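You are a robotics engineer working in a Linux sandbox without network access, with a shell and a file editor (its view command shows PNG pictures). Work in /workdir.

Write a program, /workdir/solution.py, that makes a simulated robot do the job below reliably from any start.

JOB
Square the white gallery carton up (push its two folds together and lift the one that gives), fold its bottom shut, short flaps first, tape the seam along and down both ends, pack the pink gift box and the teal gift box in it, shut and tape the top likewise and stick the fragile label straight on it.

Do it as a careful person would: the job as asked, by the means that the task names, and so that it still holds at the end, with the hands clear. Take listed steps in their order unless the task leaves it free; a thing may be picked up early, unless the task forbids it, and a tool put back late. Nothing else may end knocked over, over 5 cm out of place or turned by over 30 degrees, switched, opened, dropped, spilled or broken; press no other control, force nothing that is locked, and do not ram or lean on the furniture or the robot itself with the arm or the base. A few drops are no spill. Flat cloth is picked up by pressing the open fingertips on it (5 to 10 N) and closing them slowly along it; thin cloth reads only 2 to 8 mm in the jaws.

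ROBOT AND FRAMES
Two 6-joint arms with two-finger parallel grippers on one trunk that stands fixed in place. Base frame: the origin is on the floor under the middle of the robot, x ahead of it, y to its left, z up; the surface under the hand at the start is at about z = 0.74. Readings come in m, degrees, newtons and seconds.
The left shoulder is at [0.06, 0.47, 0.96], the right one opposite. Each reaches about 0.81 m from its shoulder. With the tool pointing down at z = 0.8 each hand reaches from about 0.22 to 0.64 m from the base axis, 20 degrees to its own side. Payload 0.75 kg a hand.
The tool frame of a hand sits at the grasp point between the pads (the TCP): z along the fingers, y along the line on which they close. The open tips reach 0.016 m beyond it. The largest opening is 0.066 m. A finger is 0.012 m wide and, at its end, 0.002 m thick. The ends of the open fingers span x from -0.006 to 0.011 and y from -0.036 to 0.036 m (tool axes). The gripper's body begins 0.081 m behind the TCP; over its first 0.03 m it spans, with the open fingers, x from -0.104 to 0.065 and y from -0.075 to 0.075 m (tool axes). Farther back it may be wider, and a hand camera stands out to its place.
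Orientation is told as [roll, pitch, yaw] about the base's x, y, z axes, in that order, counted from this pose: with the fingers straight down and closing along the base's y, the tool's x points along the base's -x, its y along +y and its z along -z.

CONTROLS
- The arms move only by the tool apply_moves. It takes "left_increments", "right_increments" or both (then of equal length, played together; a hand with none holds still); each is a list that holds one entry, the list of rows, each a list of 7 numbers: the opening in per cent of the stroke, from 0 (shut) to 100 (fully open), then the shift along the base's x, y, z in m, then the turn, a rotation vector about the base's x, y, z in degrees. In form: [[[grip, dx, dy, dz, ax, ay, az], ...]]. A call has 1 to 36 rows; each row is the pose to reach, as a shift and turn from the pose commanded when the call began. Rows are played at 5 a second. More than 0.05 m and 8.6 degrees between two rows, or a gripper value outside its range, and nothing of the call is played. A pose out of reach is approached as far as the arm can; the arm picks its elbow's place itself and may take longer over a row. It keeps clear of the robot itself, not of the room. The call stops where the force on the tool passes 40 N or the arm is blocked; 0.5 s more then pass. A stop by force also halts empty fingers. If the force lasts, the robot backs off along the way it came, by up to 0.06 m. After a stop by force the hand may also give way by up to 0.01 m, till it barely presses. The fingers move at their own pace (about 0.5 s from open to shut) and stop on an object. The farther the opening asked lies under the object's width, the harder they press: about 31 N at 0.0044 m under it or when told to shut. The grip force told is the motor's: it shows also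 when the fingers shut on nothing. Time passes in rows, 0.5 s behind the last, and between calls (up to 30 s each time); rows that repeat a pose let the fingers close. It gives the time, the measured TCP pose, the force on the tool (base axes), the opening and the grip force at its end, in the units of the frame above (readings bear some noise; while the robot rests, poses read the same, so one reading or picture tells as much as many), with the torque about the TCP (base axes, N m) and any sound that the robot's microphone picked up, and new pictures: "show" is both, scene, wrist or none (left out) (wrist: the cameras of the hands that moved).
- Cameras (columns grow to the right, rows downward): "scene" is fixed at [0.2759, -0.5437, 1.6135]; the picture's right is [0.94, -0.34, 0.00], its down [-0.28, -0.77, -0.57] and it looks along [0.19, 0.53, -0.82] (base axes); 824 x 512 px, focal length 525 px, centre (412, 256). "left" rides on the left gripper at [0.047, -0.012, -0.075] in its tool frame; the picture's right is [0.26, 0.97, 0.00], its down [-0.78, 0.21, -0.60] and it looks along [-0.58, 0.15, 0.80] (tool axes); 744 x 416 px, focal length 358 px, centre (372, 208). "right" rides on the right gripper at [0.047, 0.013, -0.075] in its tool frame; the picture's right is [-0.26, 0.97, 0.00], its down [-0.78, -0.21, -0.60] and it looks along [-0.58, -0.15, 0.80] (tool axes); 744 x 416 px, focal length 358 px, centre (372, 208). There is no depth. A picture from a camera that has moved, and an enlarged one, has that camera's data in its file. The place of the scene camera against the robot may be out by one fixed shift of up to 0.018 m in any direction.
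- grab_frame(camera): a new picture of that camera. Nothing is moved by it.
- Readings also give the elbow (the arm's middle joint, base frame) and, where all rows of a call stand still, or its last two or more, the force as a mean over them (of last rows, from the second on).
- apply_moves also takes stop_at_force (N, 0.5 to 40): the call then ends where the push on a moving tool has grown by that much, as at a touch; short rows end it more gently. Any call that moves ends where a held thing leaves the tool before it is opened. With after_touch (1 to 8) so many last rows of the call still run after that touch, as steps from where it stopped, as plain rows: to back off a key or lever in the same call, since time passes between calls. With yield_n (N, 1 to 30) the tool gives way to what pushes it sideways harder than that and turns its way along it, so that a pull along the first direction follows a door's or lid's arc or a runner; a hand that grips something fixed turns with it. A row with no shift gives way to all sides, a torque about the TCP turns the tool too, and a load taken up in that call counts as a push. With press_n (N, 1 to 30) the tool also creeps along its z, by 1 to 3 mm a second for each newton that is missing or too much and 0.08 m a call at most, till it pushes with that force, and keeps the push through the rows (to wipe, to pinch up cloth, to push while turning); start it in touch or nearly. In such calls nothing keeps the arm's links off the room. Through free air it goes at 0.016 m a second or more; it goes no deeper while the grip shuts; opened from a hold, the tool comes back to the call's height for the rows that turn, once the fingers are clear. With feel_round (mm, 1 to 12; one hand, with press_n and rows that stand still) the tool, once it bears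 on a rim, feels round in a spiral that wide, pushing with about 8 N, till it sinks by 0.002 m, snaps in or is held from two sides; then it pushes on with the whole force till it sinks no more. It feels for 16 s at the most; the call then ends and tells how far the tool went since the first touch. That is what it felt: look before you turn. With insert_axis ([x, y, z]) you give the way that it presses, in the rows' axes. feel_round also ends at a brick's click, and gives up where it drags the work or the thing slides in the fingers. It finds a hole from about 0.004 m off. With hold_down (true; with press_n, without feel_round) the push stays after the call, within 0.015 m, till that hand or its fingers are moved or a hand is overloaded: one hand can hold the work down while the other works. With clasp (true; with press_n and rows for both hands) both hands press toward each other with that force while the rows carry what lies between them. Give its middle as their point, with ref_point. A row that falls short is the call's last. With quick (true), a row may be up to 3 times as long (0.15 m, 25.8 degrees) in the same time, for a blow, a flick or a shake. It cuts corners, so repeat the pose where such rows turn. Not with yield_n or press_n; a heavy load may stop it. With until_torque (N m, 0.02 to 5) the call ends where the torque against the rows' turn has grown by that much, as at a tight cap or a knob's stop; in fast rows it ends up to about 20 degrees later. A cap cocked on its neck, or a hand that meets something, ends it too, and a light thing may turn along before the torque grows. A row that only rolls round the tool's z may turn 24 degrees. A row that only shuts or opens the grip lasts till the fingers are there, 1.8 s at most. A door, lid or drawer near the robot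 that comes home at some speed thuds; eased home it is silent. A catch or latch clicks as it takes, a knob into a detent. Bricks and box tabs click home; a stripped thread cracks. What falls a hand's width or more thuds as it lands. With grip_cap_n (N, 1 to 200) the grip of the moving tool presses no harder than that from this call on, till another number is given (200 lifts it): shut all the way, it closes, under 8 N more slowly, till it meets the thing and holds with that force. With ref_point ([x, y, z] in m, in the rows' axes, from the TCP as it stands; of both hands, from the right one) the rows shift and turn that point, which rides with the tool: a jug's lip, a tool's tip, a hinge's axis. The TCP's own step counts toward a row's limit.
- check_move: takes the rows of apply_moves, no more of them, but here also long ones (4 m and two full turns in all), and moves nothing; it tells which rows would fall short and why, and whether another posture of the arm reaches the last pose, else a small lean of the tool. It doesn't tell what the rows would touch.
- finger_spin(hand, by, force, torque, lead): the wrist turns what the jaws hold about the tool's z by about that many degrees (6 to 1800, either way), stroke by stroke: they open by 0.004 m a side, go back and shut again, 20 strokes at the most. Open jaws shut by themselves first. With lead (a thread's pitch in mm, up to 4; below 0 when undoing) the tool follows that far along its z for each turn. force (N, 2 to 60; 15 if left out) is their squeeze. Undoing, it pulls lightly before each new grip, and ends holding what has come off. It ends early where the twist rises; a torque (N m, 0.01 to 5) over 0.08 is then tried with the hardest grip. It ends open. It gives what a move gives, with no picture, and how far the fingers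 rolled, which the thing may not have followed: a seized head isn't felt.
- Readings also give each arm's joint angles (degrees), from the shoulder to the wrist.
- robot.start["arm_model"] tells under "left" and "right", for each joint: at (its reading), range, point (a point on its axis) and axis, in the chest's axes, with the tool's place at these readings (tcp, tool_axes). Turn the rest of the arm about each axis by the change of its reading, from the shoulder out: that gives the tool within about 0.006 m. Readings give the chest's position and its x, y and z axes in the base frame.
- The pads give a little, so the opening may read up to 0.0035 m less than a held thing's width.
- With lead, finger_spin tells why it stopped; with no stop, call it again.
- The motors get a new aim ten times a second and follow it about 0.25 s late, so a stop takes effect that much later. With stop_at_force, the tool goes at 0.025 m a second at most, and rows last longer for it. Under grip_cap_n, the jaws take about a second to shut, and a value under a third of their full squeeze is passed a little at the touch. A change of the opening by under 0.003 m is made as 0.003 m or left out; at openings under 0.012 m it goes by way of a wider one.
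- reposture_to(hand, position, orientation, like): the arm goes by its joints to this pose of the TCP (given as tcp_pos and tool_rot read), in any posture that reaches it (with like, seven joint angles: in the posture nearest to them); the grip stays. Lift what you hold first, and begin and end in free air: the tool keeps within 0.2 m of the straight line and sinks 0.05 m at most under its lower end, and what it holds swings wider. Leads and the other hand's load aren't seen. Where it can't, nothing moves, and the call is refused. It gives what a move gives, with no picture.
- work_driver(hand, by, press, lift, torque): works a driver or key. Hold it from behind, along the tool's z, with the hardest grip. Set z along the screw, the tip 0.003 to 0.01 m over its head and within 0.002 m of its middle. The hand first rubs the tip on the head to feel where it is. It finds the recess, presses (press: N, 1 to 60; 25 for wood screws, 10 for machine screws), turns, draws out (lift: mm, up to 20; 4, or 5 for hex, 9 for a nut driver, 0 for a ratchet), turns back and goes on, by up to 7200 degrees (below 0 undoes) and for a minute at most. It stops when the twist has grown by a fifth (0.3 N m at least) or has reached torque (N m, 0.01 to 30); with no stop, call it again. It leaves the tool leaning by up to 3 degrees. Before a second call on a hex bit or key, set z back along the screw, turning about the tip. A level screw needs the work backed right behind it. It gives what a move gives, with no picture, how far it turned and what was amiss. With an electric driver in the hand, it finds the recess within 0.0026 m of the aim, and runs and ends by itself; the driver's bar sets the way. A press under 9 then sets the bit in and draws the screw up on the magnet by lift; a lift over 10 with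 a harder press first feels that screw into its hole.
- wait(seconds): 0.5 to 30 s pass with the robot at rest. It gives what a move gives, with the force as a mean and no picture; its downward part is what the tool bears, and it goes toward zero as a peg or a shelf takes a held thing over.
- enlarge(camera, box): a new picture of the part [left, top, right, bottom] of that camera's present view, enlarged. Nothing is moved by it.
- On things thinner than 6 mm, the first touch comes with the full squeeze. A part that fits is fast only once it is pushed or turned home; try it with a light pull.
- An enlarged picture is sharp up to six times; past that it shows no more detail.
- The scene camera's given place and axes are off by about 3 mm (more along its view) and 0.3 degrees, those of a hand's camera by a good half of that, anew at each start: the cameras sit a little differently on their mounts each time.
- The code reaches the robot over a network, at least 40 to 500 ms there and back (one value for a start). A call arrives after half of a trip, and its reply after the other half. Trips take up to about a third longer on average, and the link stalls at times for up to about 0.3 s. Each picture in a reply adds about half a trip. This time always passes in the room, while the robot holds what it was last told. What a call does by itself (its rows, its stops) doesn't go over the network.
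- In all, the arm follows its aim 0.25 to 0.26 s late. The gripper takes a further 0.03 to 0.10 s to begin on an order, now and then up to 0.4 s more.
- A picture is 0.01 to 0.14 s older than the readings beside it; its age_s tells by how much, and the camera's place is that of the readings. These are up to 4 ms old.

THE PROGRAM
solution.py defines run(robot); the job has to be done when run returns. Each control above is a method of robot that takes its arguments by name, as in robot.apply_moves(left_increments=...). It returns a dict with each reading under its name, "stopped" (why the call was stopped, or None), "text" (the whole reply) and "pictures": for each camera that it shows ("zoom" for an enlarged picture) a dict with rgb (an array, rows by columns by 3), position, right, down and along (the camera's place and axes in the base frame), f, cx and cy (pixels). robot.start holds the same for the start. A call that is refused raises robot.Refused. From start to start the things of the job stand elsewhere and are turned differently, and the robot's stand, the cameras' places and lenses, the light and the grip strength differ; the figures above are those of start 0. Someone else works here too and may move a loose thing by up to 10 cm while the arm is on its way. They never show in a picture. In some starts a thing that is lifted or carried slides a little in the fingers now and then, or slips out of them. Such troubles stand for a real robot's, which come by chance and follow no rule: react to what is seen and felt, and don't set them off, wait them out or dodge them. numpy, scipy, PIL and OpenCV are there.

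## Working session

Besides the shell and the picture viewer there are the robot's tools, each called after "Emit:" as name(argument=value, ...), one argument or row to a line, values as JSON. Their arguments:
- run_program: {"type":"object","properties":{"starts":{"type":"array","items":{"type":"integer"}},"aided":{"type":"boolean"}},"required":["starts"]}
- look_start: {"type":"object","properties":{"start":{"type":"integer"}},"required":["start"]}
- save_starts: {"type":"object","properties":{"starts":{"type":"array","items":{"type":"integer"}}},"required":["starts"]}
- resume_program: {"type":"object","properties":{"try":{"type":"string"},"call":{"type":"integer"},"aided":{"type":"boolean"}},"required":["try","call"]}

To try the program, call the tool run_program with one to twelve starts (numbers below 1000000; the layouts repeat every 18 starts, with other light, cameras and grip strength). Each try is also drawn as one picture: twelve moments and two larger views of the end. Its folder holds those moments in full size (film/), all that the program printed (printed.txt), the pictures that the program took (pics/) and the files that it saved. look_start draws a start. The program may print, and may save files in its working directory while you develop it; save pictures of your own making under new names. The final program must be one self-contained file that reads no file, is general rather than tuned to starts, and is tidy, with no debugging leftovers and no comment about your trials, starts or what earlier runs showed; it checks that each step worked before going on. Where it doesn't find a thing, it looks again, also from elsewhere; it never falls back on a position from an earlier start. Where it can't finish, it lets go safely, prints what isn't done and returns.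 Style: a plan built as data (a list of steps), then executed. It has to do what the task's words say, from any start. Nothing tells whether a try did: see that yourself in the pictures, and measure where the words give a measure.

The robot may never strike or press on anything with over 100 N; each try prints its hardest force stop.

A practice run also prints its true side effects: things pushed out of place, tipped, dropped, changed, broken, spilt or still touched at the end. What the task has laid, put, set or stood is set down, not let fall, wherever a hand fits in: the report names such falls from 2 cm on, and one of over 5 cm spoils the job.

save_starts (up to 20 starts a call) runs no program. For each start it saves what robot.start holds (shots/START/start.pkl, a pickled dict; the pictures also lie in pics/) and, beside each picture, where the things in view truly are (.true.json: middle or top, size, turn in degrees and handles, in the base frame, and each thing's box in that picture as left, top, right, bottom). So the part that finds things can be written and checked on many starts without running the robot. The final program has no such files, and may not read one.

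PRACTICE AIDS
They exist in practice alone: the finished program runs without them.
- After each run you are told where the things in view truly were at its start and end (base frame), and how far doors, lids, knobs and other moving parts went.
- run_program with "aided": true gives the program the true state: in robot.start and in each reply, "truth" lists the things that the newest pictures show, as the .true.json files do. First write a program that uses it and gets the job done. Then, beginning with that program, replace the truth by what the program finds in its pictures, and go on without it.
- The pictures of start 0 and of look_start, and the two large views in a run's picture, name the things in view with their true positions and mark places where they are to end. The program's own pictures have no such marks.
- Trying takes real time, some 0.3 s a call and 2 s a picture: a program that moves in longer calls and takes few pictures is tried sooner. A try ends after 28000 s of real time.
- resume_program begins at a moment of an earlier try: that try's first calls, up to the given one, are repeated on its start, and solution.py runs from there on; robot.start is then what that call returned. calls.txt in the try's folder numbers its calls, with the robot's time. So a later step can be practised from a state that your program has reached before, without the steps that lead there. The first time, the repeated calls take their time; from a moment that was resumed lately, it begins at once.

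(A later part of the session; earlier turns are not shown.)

View /workdir/pics/m.png

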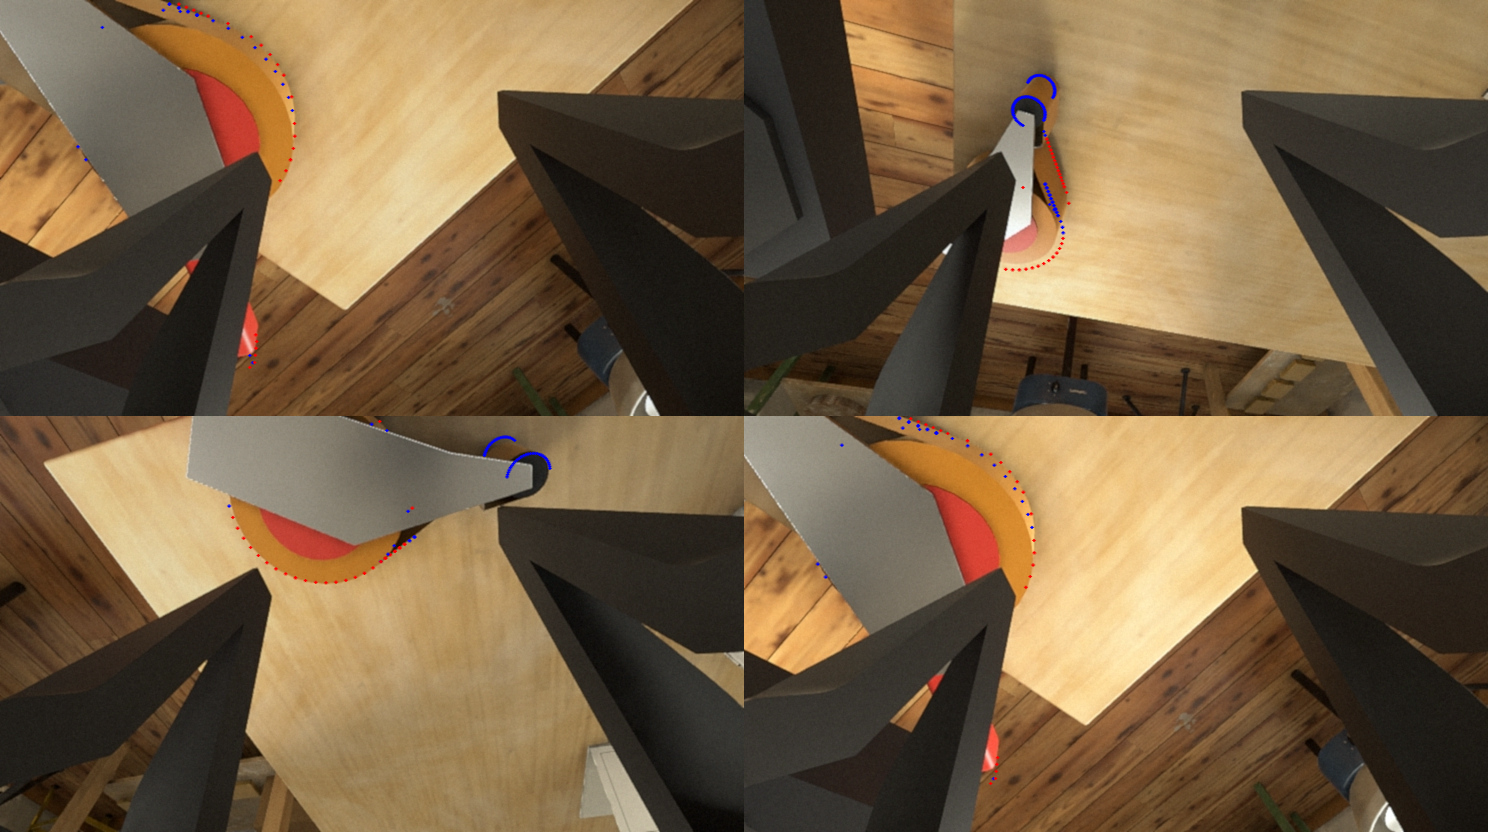

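```bash
cd /workdir; ls; ls src dev; wc src/*.py
```

```text
__pycache__
dev
pics
runs
shots
solution.py
src
src_098
src_106
src_112
start0
dev:
cal1.py
cal2.py
cal3.py
dev3.py
devrig.py
dry.py
drytape.py
ed.py
evalc.py
evalg.py
grid.py
kin.py
last
layouts.pkl
lib.py
log
mc.py
mk
mklay.py
mont.py
old
ov.py
ovl.py
plan.py
resume.txt
rig.py
see
sum
t.py
tr.py
x1.py
x2.py
x3.py
x4.py
x5.py

src:
a_geom.py
b_arm.py
c_view.py
d_rig.py
e_space.py
f_mover.py
g_things.py
h_sight.py
i_eyes.py
j_hands.py
k_square.py
l_turn.py
m_fold.py
n_tape.py
o_pack.py
p_job.py
   147    449   3592 src/a_geom.py
   110    732   5137 src/b_arm.py
    83    460   4135 src/c_view.py
   205   1222  10846 src/d_rig.py
   171   1048   8434 src/e_space.py
    85    489   4350 src/f_mover.py
   238   1534  11805 src/g_things.py
   170   1065   9113 src/h_sight.py
   238   1382  12731 src/i_eyes.py
   125    703   5873 src/j_hands.py
   131    830   7538 src/k_square.py
   112    591   5409 src/l_turn.py
   134    802   6997 src/m_fold.py
   237   1418  12562 src/n_tape.py
   221   1165  10744 src/o_pack.py
    95    365   3987 src/p_job.py
  2502  14255 123253 total
```

```bash
cd /workdir; cat src/a_geom.py src/b_arm.py src/c_view.py src/d_rig.py
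```

```text
import contextlib
import copy
import itertools
import re
from collections import namedtuple
from functools import cached_property

import cv2
import numpy as np
from scipy.ndimage import map_coordinates
from scipy.optimize import least_squares
from scipy.spatial.transform import Rotation

# ---------------------------------------------------------------- geometry

X, Y, Z = np.eye(3)
DOWN = np.diag([-1.0, 1.0, -1.0])    # tool axes with the fingers straight down


class Trouble(Exception):
    """A step could not be done or did not work."""


class Slipped(Trouble):
    """A held thing has left the hand."""


class NoPosture(Trouble):
    """A hand cannot follow any of the paths offered."""


def vec(*values):
    return np.array(values, float)


def unit(v):
    v = np.asarray(v, float)
    return v / np.linalg.norm(v, axis=-1, keepdims=True)


def about(axis, degrees):
    """Rotation matrices about a coordinate axis, for one angle or many."""
    a = np.radians(degrees)
    m = np.zeros(np.shape(a) + (3, 3))
    i, j = (axis + 1) % 3, (axis + 2) % 3
    m[..., axis, axis] = 1
    m[..., i, i] = m[..., j, j] = np.cos(a)
    m[..., j, i] = np.sin(a)
    m[..., i, j] = -np.sin(a)
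    return m


def rx(degrees):
    return about(0, degrees)


def ry(degrees):
    return about(1, degrees)


def rz(degrees):
    return about(2, degrees)


def spin(rotvec):
    return Rotation.from_rotvec(rotvec, degrees=True).as_matrix()


def rotvec(matrix):
    return Rotation.from_matrix(matrix).as_rotvec(degrees=True)


def angle_between(a, b):
    return np.linalg.norm(rotvec(b @ a.T))


def blend(a, b, t):
    return spin(t * rotvec(b @ a.T)) @ a


def wrap(degrees, period=360):
    return (degrees + period / 2) % period - period / 2


def cosd(degrees):
    return np.cos(np.radians(degrees))


def sind(degrees):
    return np.sin(np.radians(degrees))


def heading(v):
    return np.degrees(np.arctan2(v[1], v[0]))


def aimed(yaw, pitch=0.0, roll=0.0):
    """Tool axes with the fingers raised by pitch from straight down toward yaw."""
    return rz(yaw) @ ry(-pitch) @ DOWN @ rz(roll)


def tool_axes(along, closing):
    """Tool axes from the way the fingers point and the line on which they close."""
    z = unit(along)
    y = unit(closing - z * np.dot(closing, z))
    return np.column_stack([np.cross(y, z), y, z])


class Frame:
    """A place and axes; calling it maps its own coordinates to the parent's."""

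    def __init__(self, p, R=np.eye(3)):
        self.p, self.R = np.array(p, float), np.array(R, float)

    def __call__(self, *point):
        return self.p + np.asarray(point[0] if len(point) == 1 else point, float) @ self.R.T

    def __matmul__(self, other):
        return Frame(self(other.p), self.R @ other.R)

    def __add__(self, shift):
        return Frame(self.p + shift, self.R)

    def __sub__(self, shift):
        return Frame(self.p - shift, self.R)

    def local(self, points):
        return (np.asarray(points, float) - self.p) @ self.R

    def inverse(self):
        return Frame(-self.p @ self.R, self.R.T)

    def turned(self, R, pivot):
        return Frame(pivot + R @ (self.p - pivot), R @ self.R)

    def near(self, other, distance, degrees):
        return np.linalg.norm(self.p - other.p) < distance and angle_between(self.R, other.R) < degrees

    def toward(self, other, t):
        return Frame(self.p + (other.p - self.p) * t, blend(self.R, other.R, t))


def placed(point, R, tool_point):
    """The tool frame with axes R that has its own tool_point at point."""
    return Frame(point - R @ tool_point, R)


# -------------------------------------------------------------------- arms

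HANDS = ('left', 'right')
STROKE = 0.066
JOINT_LOW = vec(-173, -102, 4, -173, -103, -173)
JOINT_HIGH = vec(173, 68, 176, 173, 124, 173)
JOINT_FRICTION = vec(0.22, 1.0, 0.5, 0.28, 0.3, 0.28)    # degrees of lag either way
JOINT_PLAY = vec(0.08, 0.08, 0.1, 0.3, 0.2, 0.4)         # misses too small to mend
JOINT_STIFFNESS = vec(2.35, 3.5, 4.5, 1.05, 1.5, 0.3)    # N m a degree
UPPER_ARM, FOREARM, HAND_LENGTH = vec(0.06, 0, 0.3), 0.3, 0.2
FLANGE = np.array([[0, 0, 1], [0, 1, 0], [-1, 0, 0.0]])
TIP = vec(0.005, 0, 0.017)    # the middle of the shut fingers' end, in tool axes


def other(hand):
    return HANDS[hand == 'left']


def fingertip(side, opening=STROKE):
    """The end of the finger on the tool's +y (side 1) or -y (side -1) side."""
    return TIP + Y * side * opening / 2


def joint_sag(q):
    return vec(0, 0.5 + 1.35 * sind(q[1] + 11.3), 0.35, 0, 0, 0)


class Arm:
    """Kinematics of one arm, as read (nominal) and as it truly stands."""

    def __init__(self, name):
        self.name = name
        self.side = 1 if name == 'left' else -1
        self.shoulder = vec(0.06, 0.47 * self.side, 0.96)
        self.errors = np.zeros(15)    # joint offsets, shoulder shift (mm), camera shift (mm) and turn

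    def chain(self, q):
        """Elbow, wrist, TCP and tool axes for one row of joint angles or many."""
        q, s = np.asarray(q, float), -self.side
        R = rz(s * q[..., 0]) @ ry(q[..., 1])
        elbow = self.shoulder + R @ UPPER_ARM
        R = R @ ry(q[..., 2] - 90)
        wrist = elbow + FOREARM * R[..., 0]
        R = R @ rx(s * q[..., 3]) @ ry(q[..., 4]) @ rx(s * q[..., 5]) @ FLANGE
        return elbow, wrist, wrist + HAND_LENGTH * R[..., 2], R

    def nominal(self, q):
        return Frame(*self.chain(q)[2:])

    def pose(self, q, errors=None):
        e = self.errors if errors is None else errors
        return self.nominal(q + e[:6]) + e[6:9] / 1000

    def give(self, q, point):
        """How far each joint yields, in degrees, to a newton along each axis at this point of the tool."""
        levers = [self.pose(q + 0.01 * joint)(point) - self.pose(q)(point) for joint in np.eye(6)]
        return np.array(levers) / np.radians(0.01) / JOINT_STIFFNESS[:, None]

    def solve_nominal(self, p, R):
        """Joint angles for one tool pose or many; NaN where it is too far."""
        s = -self.side
        w = p - HAND_LENGTH * R[..., 2] - self.shoulder
        a, b, d = np.linalg.norm(UPPER_ARM), FOREARM, np.linalg.norm(w, axis=-1)
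        bend = np.degrees(np.arctan2(UPPER_ARM[0], UPPER_ARM[2]))
        with np.errstate(invalid='ignore'):
            at_shoulder = np.degrees(np.arccos((a * a + d * d - b * b) / (2 * a * d)))
            at_elbow = np.degrees(np.arccos((a * a + b * b - d * d) / (2 * a * b)))
        waist = np.degrees(np.arctan2(w[..., 1], w[..., 0]))
        lean = np.degrees(np.arctan2(np.hypot(w[..., 0], w[..., 1]), w[..., 2])) - at_shoulder - bend
        elbow = 180 - at_elbow + bend
        M = np.swapaxes(rz(waist) @ ry(lean + elbow - 90), -1, -2) @ R @ FLANGE.T
        return np.stack([s * waist, lean, elbow,
                         s * np.degrees(np.arctan2(M[..., 1, 0], -M[..., 2, 0])),
                         np.degrees(np.arccos(np.clip(M[..., 0, 0], -1, 1))),
                         s * np.degrees(np.arctan2(M[..., 0, 1], M[..., 0, 2]))], -1)

    def solve(self, frames):
        """Joint readings along a path of true tool frames, for both postures of the wrist.
        Where the wrist passes through its straight posture, its joints go on evenly."""
        p, R = np.array([f.p for f in frames]), np.array([f.R for f in frames])
        q = self.solve_nominal(p - self.errors[6:9] / 1000, R)
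        rows = np.arange(len(q))
        bent = rows[~(q[:, 4] < 7) | (rows == 0) | (rows == rows[-1])]
        crossed = (np.abs(wrap(np.diff(q[bent, 3], prepend=q[0, 3]))) > 100) & (q[bent, 4] < 25)
        one = np.where(np.cumsum(crossed)[:, None] % 2, flipped(q[bent]), q[bent])
        both = np.array([one, flipped(one)]) - self.errors[:6]
        both = both[:, :1] + np.cumsum(wrap(np.diff(both, axis=1, prepend=both[:, :1])), axis=1)
        return np.array([[np.interp(rows, bent, joint) for joint in path.T] for path in both]).transpose(0, 2, 1)

    def follow(self, frames, start):
        """Joint readings along a path that begins at start; raises Trouble if the arm cannot follow it."""
        q = min(self.solve(frames), key=lambda q: np.abs(wrap(q[0] - start)).sum())
        q = q - 360 * np.round((q[0] - start) / 360)
        bad = ~(leeway(q) >= -1)
        if bad.any():
            i = int(np.argmax(bad))
            raise Trouble(f'the {self.name} hand cannot reach {frames[i].p.round(3)} (joints {q[i].round()})')
        return q


def flipped(q):
    """The other posture of the wrist for the same tool pose."""
    return wrap(q * vec(1, 1, 1, 1, -1, 1) + vec(0, 0, 0, 180, 0, 180))


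def leeway(q):
    """Degrees left to the nearest joint limit."""
    return np.minimum(q - JOINT_LOW, JOINT_HIGH - q).min(-1)


# ----------------------------------------------------------------- cameras

CAMERA_PLACE = {'left': vec(0.047, -0.012, -0.075), 'right': vec(0.047, 0.013, -0.075)}


def ramp(x, zero, one):
    return np.clip((x - zero) / (one - zero), 0, 1)


# How well a tint (light, warm, green) agrees with each colour, from 0 to 1.
COLOURS = {
    'white': lambda light, warm, green: ramp(abs(warm), 0.28, 0.1) * ramp(abs(green), 0.14, 0.08) * ramp(light, -1.3, -0.9),
    'grey': lambda light, warm, green: ramp(warm, 0.25, 0.1) * ramp(abs(green), 0.14, 0.08),
    'pink': lambda light, warm, green: ramp(green, -0.05, -0.11) * ramp(warm, 0.85, 0.65) * ramp(light, -1.7, -1.3),
    'teal': lambda light, warm, green: ramp(green - warm, 0.13, 0.24) * ramp(light, -1.7, -1.3),
    'red': lambda light, warm, green: ramp(green, -0.1, -0.25) * ramp(warm, 0.1, 0.35),
    'tape': lambda light, warm, green: ramp(warm, 0.15, 0.35),
    'glowing': lambda light, warm, green: np.maximum(ramp(warm, 0.6, 0.9), ramp(green, -0.06, -0.16)),
}


class View:
    """A picture, with the camera's place as told and as it truly is."""

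    def __init__(self, picture, arm=None, q=None):
        self.rgb = np.asarray(picture['rgb'])[..., :3]
        self.f, self.centre = picture['f'], vec(picture['cx'], picture['cy']) - 0.5
        axes = np.column_stack([picture['right'], picture['down'], picture['along']])
        self.told = Frame(picture['position'], Rotation.from_matrix(axes).as_matrix())
        self.arm, self.q, self.frame = arm, q, self.told
        self.blockers = self.arms = None    # all boxes that stand in the way, and those of the robot
        self.cast = np.zeros(3)

    def camera(self, errors):
        """The camera's true frame, given the errors of its arm or, for the scene camera, its own."""
        if self.arm is None:
            return Frame(self.told.p + errors[:3] / 1000, spin(errors[3:]) @ self.told.R)
        mount = self.arm.nominal(self.q).inverse() @ self.told
        return self.arm.pose(self.q, errors) @ Frame(mount.p + errors[9:12] / 1000, spin(errors[12:]) @ mount.R)

    def project(self, points, frame=None):
        d = (frame or self.frame).local(points)
        return self.centre + self.f * d[..., :2] / np.maximum(d[..., 2:], 1e-3)

    def rays(self, pixels):
        u = (np.asarray(pixels, float) - self.centre) / self.f
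        return np.concatenate([u, np.ones_like(u[..., :1])], -1) @ self.frame.R.T

    def within(self, pixels):
        return ((pixels > 1) & (pixels < np.array(self.rgb.shape[1::-1]) - 2)).all(-1)

    def shows(self, points):
        return self.within(self.project(points)) & ~self.blockers.hide(self.frame.p, points)

    @cached_property
    def unhidden(self):
        rows, columns = np.mgrid[4:self.rgb.shape[0] + 4:8, 4:self.rgb.shape[1] + 4:8]
        rays = self.rays(np.stack([columns, rows], -1).reshape(-1, 2))
        return ~self.arms.hide(self.frame.p, self.frame.p + rays, 9).reshape(rows.shape)

    def open_at(self, pixels):
        """Whether these pixels lie in the picture and clear of the robot."""
        cells = np.clip(pixels // 8, 0, np.array(self.unhidden.shape[::-1]) - 1).astype(int)
        return self.within(pixels) & self.unhidden[cells[..., 1], cells[..., 0]]

    @cached_property
    def tints(self):
        """Per pixel: the logarithms of brightness, of red over blue and of green over both."""
        red, green, blue = cv2.split(np.log(cv2.GaussianBlur(self.rgb.astype(np.float32), (0, 0), 0.7) + 4))
        light = (red + green + blue) / 3
        return cv2.merge([light - np.percentile(light[::4, ::4], 92), red - blue, green - (red + blue) / 2])

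    def tint(self, pixels):
        """The tints at a grid of pixels, without the camera's colour cast."""
        if not pixels.size:
            return np.zeros(pixels.shape[:-1] + (3,))
        return cv2.remap(self.tints, pixels.astype(np.float32), None, cv2.INTER_LINEAR,
                         borderMode=cv2.BORDER_REPLICATE) - self.cast.astype(np.float32)

    def likeness(self, colour, pixels):
        return COLOURS[colour](*np.moveaxis(self.tint(pixels), -1, 0))


# ------------------------------------------------------------------ motion

class Drive:
    """How far each joint's order has to lead it against sag and friction; learnt on the way."""

    def __init__(self):
        self.up, self.down = JOINT_FRICTION.copy(), -JOINT_FRICTION
        self.way = np.zeros(6)         # the way each joint last went, from -1 to 1
        self.learnt_at = np.full(6, 999.0)

    def order(self, q, way):
        return q - joint_sag(q) + (1 + way) / 2 * self.up + (1 - way) / 2 * self.down

    def learn(self, q, miss):
        miss = 0.6 * np.clip(miss, -1.5, 1.5) * (np.abs(self.way) > 0.8)
        elsewhere = np.abs(q - self.learnt_at).max() > 8
        self.up += miss * ((self.way > 0) | elsewhere)
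        self.down += miss * ((self.way < 0) | elsewhere)
        middle, half = (self.up + self.down) / 2, (self.up - self.down) / 2
        half = np.clip(half, 0.4 * JOINT_FRICTION, 1.8 * JOINT_FRICTION)
        self.up, self.down, self.learnt_at = middle + half, middle - half, q


class Rig:
    """Moves the hands to true poses."""

    def __init__(self, robot):
        self.robot, self.reading = robot, dict(robot.start)
        self.arms = {h: Arm(h) for h in HANDS}
        self.drives = {h: Drive() for h in HANDS}
        self.goal = {h: self.q(h) for h in HANDS}         # joint readings aimed at
        self.command = {h: self.read_pose(h) for h in HANDS}    # what the robot was last told
        self.adrift = set(HANDS)                          # hands whose command is known only roughly
        self.opening = {h: STROKE for h in HANDS}
        self.loads = {h: None for h in HANDS}             # boxes that ride on a tool, in its axes
        self.scene_errors = np.zeros(6)

    def call(self, name, **arguments):
        try:
            reply = getattr(self.robot, name)(**arguments)
        except self.robot.Refused as refusal:
            raise Trouble(f'{name} was refused: {refusal}')
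        self.reading.update(reply)
        return reply

    def read_pose(self, h):
        R = Rotation.from_euler('xyz', self.reading[h + '_tool_rot'], degrees=True).as_matrix()
        return Frame(self.reading[h + '_tcp_pos'], R @ DOWN)

    def q(self, h):
        """The joint readings, refined by the tool pose, which is told more finely."""
        coarse = np.delete(np.array(self.reading[h + '_joint angles'], float), 2)
        pose = self.read_pose(h)
        fine = self.arms[h].solve_nominal(pose.p, pose.R)
        return next((q for q in (fine, flipped(fine)) if np.abs(q - coarse).max() < 0.5), coarse)

    def pose(self, h):
        return self.arms[h].pose(self.q(h))

    def aim(self, h):
        return self.arms[h].pose(self.goal[h])

    def force(self, h):
        return np.array(self.reading[h + '_ft_force'], float)

    def pressing(self, h, frame, force, point=TIP):
        """The pose to aim at so that the hand, stopped at frame, pushes with this force."""
        arm = self.arms[h]
        q = min(arm.solve([frame])[:, 0], key=lambda q: np.abs(wrap(q - self.goal[h])).sum())
        if not np.isfinite(q).all():
            raise Trouble(f'the {h} hand cannot reach {frame.p.round(3)}')
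        return arm.pose(q + arm.give(q, point) @ force)

    def effort(self, h, point=TIP):
        """The force with which this point of the hand pushes, from how far the joints lag."""
        q = self.q(h)
        weight = 1 / (JOINT_FRICTION + 0.2)
        return np.linalg.lstsq(self.arms[h].give(q, point) * weight[:, None], (self.goal[h] - q) * weight)[0]

    def width(self, h):
        return self.reading[h + '_gripper_width']

    def view(self, camera, picture=None):
        picture = picture or self.call('grab_frame', camera=camera)['pictures'][camera]
        view = View(picture) if camera == 'scene' else View(picture, self.arms[camera], self.q(camera))
        view.frame = view.camera(self.scene_errors if camera == 'scene' else self.arms[camera].errors)
        return view

    def repose(self, h, q):
        """Goes to joint readings by an absolute order, after which the command is known exactly.
        Tells whether the robot took the order."""
        pose = self.arms[h].nominal(q - joint_sag(q))
        rpy = Rotation.from_matrix(pose.R @ DOWN).as_euler('xyz', degrees=True)
        try:
            self.call('reposture_to', hand=h, position=pose.p.tolist(), orientation=rpy.tolist(),
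                      like=np.insert(q, 2, 0).tolist())
        except Trouble:
            return False
        self.command[h], self.goal[h], self.drives[h].way = pose, q, np.zeros(6)
        self.adrift.discard(h)
        return True

    def orders(self, tracks):
        """Rows of {hand: (ordered pose, opening, joint angles, way)}, each short enough to be played."""
        last = {h: (self.command[h], self.opening[h], self.goal[h], self.drives[h].way) for h in tracks}
        rows = []
        for i in range(len(next(iter(tracks.values()))[0])):
            row = {}
            for h, (joints, openings) in tracks.items():
                step, way = joints[i] - last[h][2], last[h][3]
                way = way + (np.sign(step) - way) * (1 - np.exp(-(step / 0.03) ** 2))
                row[h] = self.arms[h].nominal(self.drives[h].order(joints[i], way)), openings[i], joints[i], way
            n = 1 + int(max(max(np.linalg.norm(row[h][0].p - last[h][0].p) / 0.049,
                                angle_between(row[h][0].R, last[h][0].R) / 8.4) for h in row))
            rows += [{h: (last[h][0].toward(row[h][0], k / n), *row[h][1:]) for h in row} for k in range(1, n + 1)]
            last = row
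        return rows

    def play(self, tracks, hold=0, **options):
        """Plays {hand: (rows of joint angles, openings)}, then stands for hold rows."""
        rows = self.orders(tracks)
        rows += rows[-1:] * hold
        while rows:
            part = rows[:-(-len(rows) // -(-len(rows) // 36))]
            increments = {h + '_increments': [[[float(np.clip(100 * row[h][1] / STROKE, 0, 100)),
                                                *(row[h][0].p - self.command[h].p).tolist(),
                                                *rotvec(row[h][0].R @ self.command[h].R.T).tolist()] for row in part]]
                          for h in tracks}
            reply = self.call('apply_moves', **increments, **options)
            stopped = reply['stopped']
            self.adrift |= {h for h in HANDS if stopped or f'{h} hand out of reach' in reply['text']}
            if not stopped:
                for h in tracks:
                    self.command[h], self.opening[h], self.goal[h], self.drives[h].way = part[-1][h]
                rows = rows[len(part):]
                continue
            found = re.search(r'row (\d+)', stopped)
            played = int(np.clip(int(found.group(1)), 1, len(part))) if found else 1
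            for h in tracks:
                self.opening[h], self.goal[h], self.drives[h].way = part[played - 1][h][1], self.q(h), np.zeros(6)
                self.command[h] = self.arms[h].nominal(self.goal[h] - joint_sag(self.goal[h]))
            if 'left the tool' not in stopped:
                raise Trouble(f'the move was stopped: {stopped}')
            for h in tracks:
                if self.loads[h] is not None and self.call('wait', seconds=1.5)[h + '_gripper_width'] < 0.015:
                    raise Slipped(stopped)
            rows = rows[played:]    # nothing is lost: a flap has slipped free, or the load has only shifted
            if rows:
                rows = self.orders({h: ([row[h][2] for row in rows], [row[h][1] for row in rows]) for h in tracks})

    def move(self, step=0.03, turn=5.5, hold=0, options=None, **paths):
        """Moves one hand or both along straight pieces. A waypoint is a Frame,
        an opening, or both as a pair; the hands reach their n-th waypoints together."""
        paths = {h: w if isinstance(w, list) else [w] for h, w in paths.items()}
        now = {h: (self.aim(h), self.opening[h]) for h in paths}
        frames, openings = {h: [now[h][0]] for h in paths}, {h: [] for h in paths}
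        for i in range(max(map(len, paths.values()))):
            then = {}
            for h, path in paths.items():
                w = path[min(i, len(path) - 1)]
                then[h] = w if isinstance(w, tuple) else (w, now[h][1]) if isinstance(w, Frame) else (now[h][0], w)
            n = max(1, *(int(np.ceil(max(np.linalg.norm(then[h][0].p - now[h][0].p) / step,
                                         angle_between(now[h][0].R, then[h][0].R) / turn) - 1e-6)) for h in paths))
            for h in paths:
                for t in np.arange(1, n + 1) / n:
                    frames[h].append(now[h][0].toward(then[h][0], t))
                    openings[h].append(now[h][1] + (then[h][1] - now[h][1]) * t)
            now = then
        tracks = {h: (self.arms[h].follow(frames[h], self.goal[h])[1:], openings[h]) for h in paths}
        self.play(tracks, hold, **(options or {}))

    def sweep(self, h, corners, opening=None):
        """Follows straight pieces in joint space. Rows cannot take the wrist through its straight posture."""
        arm, rows, q = self.arms[h], [], self.goal[h]
        for corner in corners:
            line = q + (corner - q) * np.linspace(0, 1, 41)[:, None]
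            _, _, p, R = arm.chain(line)
            cost = np.max([np.linalg.norm(np.diff(p, axis=0), axis=1) / 0.034,
                           np.linalg.norm(rotvec(R[1:] @ R[:-1].transpose(0, 2, 1)), axis=1) / 6.0,
                           np.abs(np.diff(line, axis=0)).max(1) / 8.0], axis=0) + 1e-9
            total = np.r_[0, np.cumsum(cost)]
            n = int(np.ceil(total[-1]))
            rows += [q + (corner - q) * np.interp(total[-1] * (k + 1) / n, total, np.linspace(0, 1, 41))
                     for k in range(n)]
            q = corner
        opening = self.opening[h] if opening is None else opening
        for straight, run in itertools.groupby(range(len(rows)), lambda i: abs(rows[i][4]) < 8):
            run = list(run)
            if not (straight and self.repose(h, rows[min(run[-1] + 1, len(rows) - 1)])):
                self.play({h: ([rows[i] for i in run], [opening] * len(run))})

    def settle(self, *hands, within=0.001, tries=3):
        """Removes what is left of the tracking error, in free air."""
        for _ in range(tries):
            tracks = {}
            for h in hands:
                q, goal = self.q(h), self.goal[h]
                if np.abs(self.aim(h)(TIP) - self.pose(h)(TIP)).max() > within:
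                    self.drives[h].learn(q, goal - q)
                    tracks[h] = [goal], [self.opening[h]]
                    self.goal[h] = np.where(np.abs(goal - q) > JOINT_PLAY, q, goal)
            if not tracks:
                return
            self.play(tracks)
```

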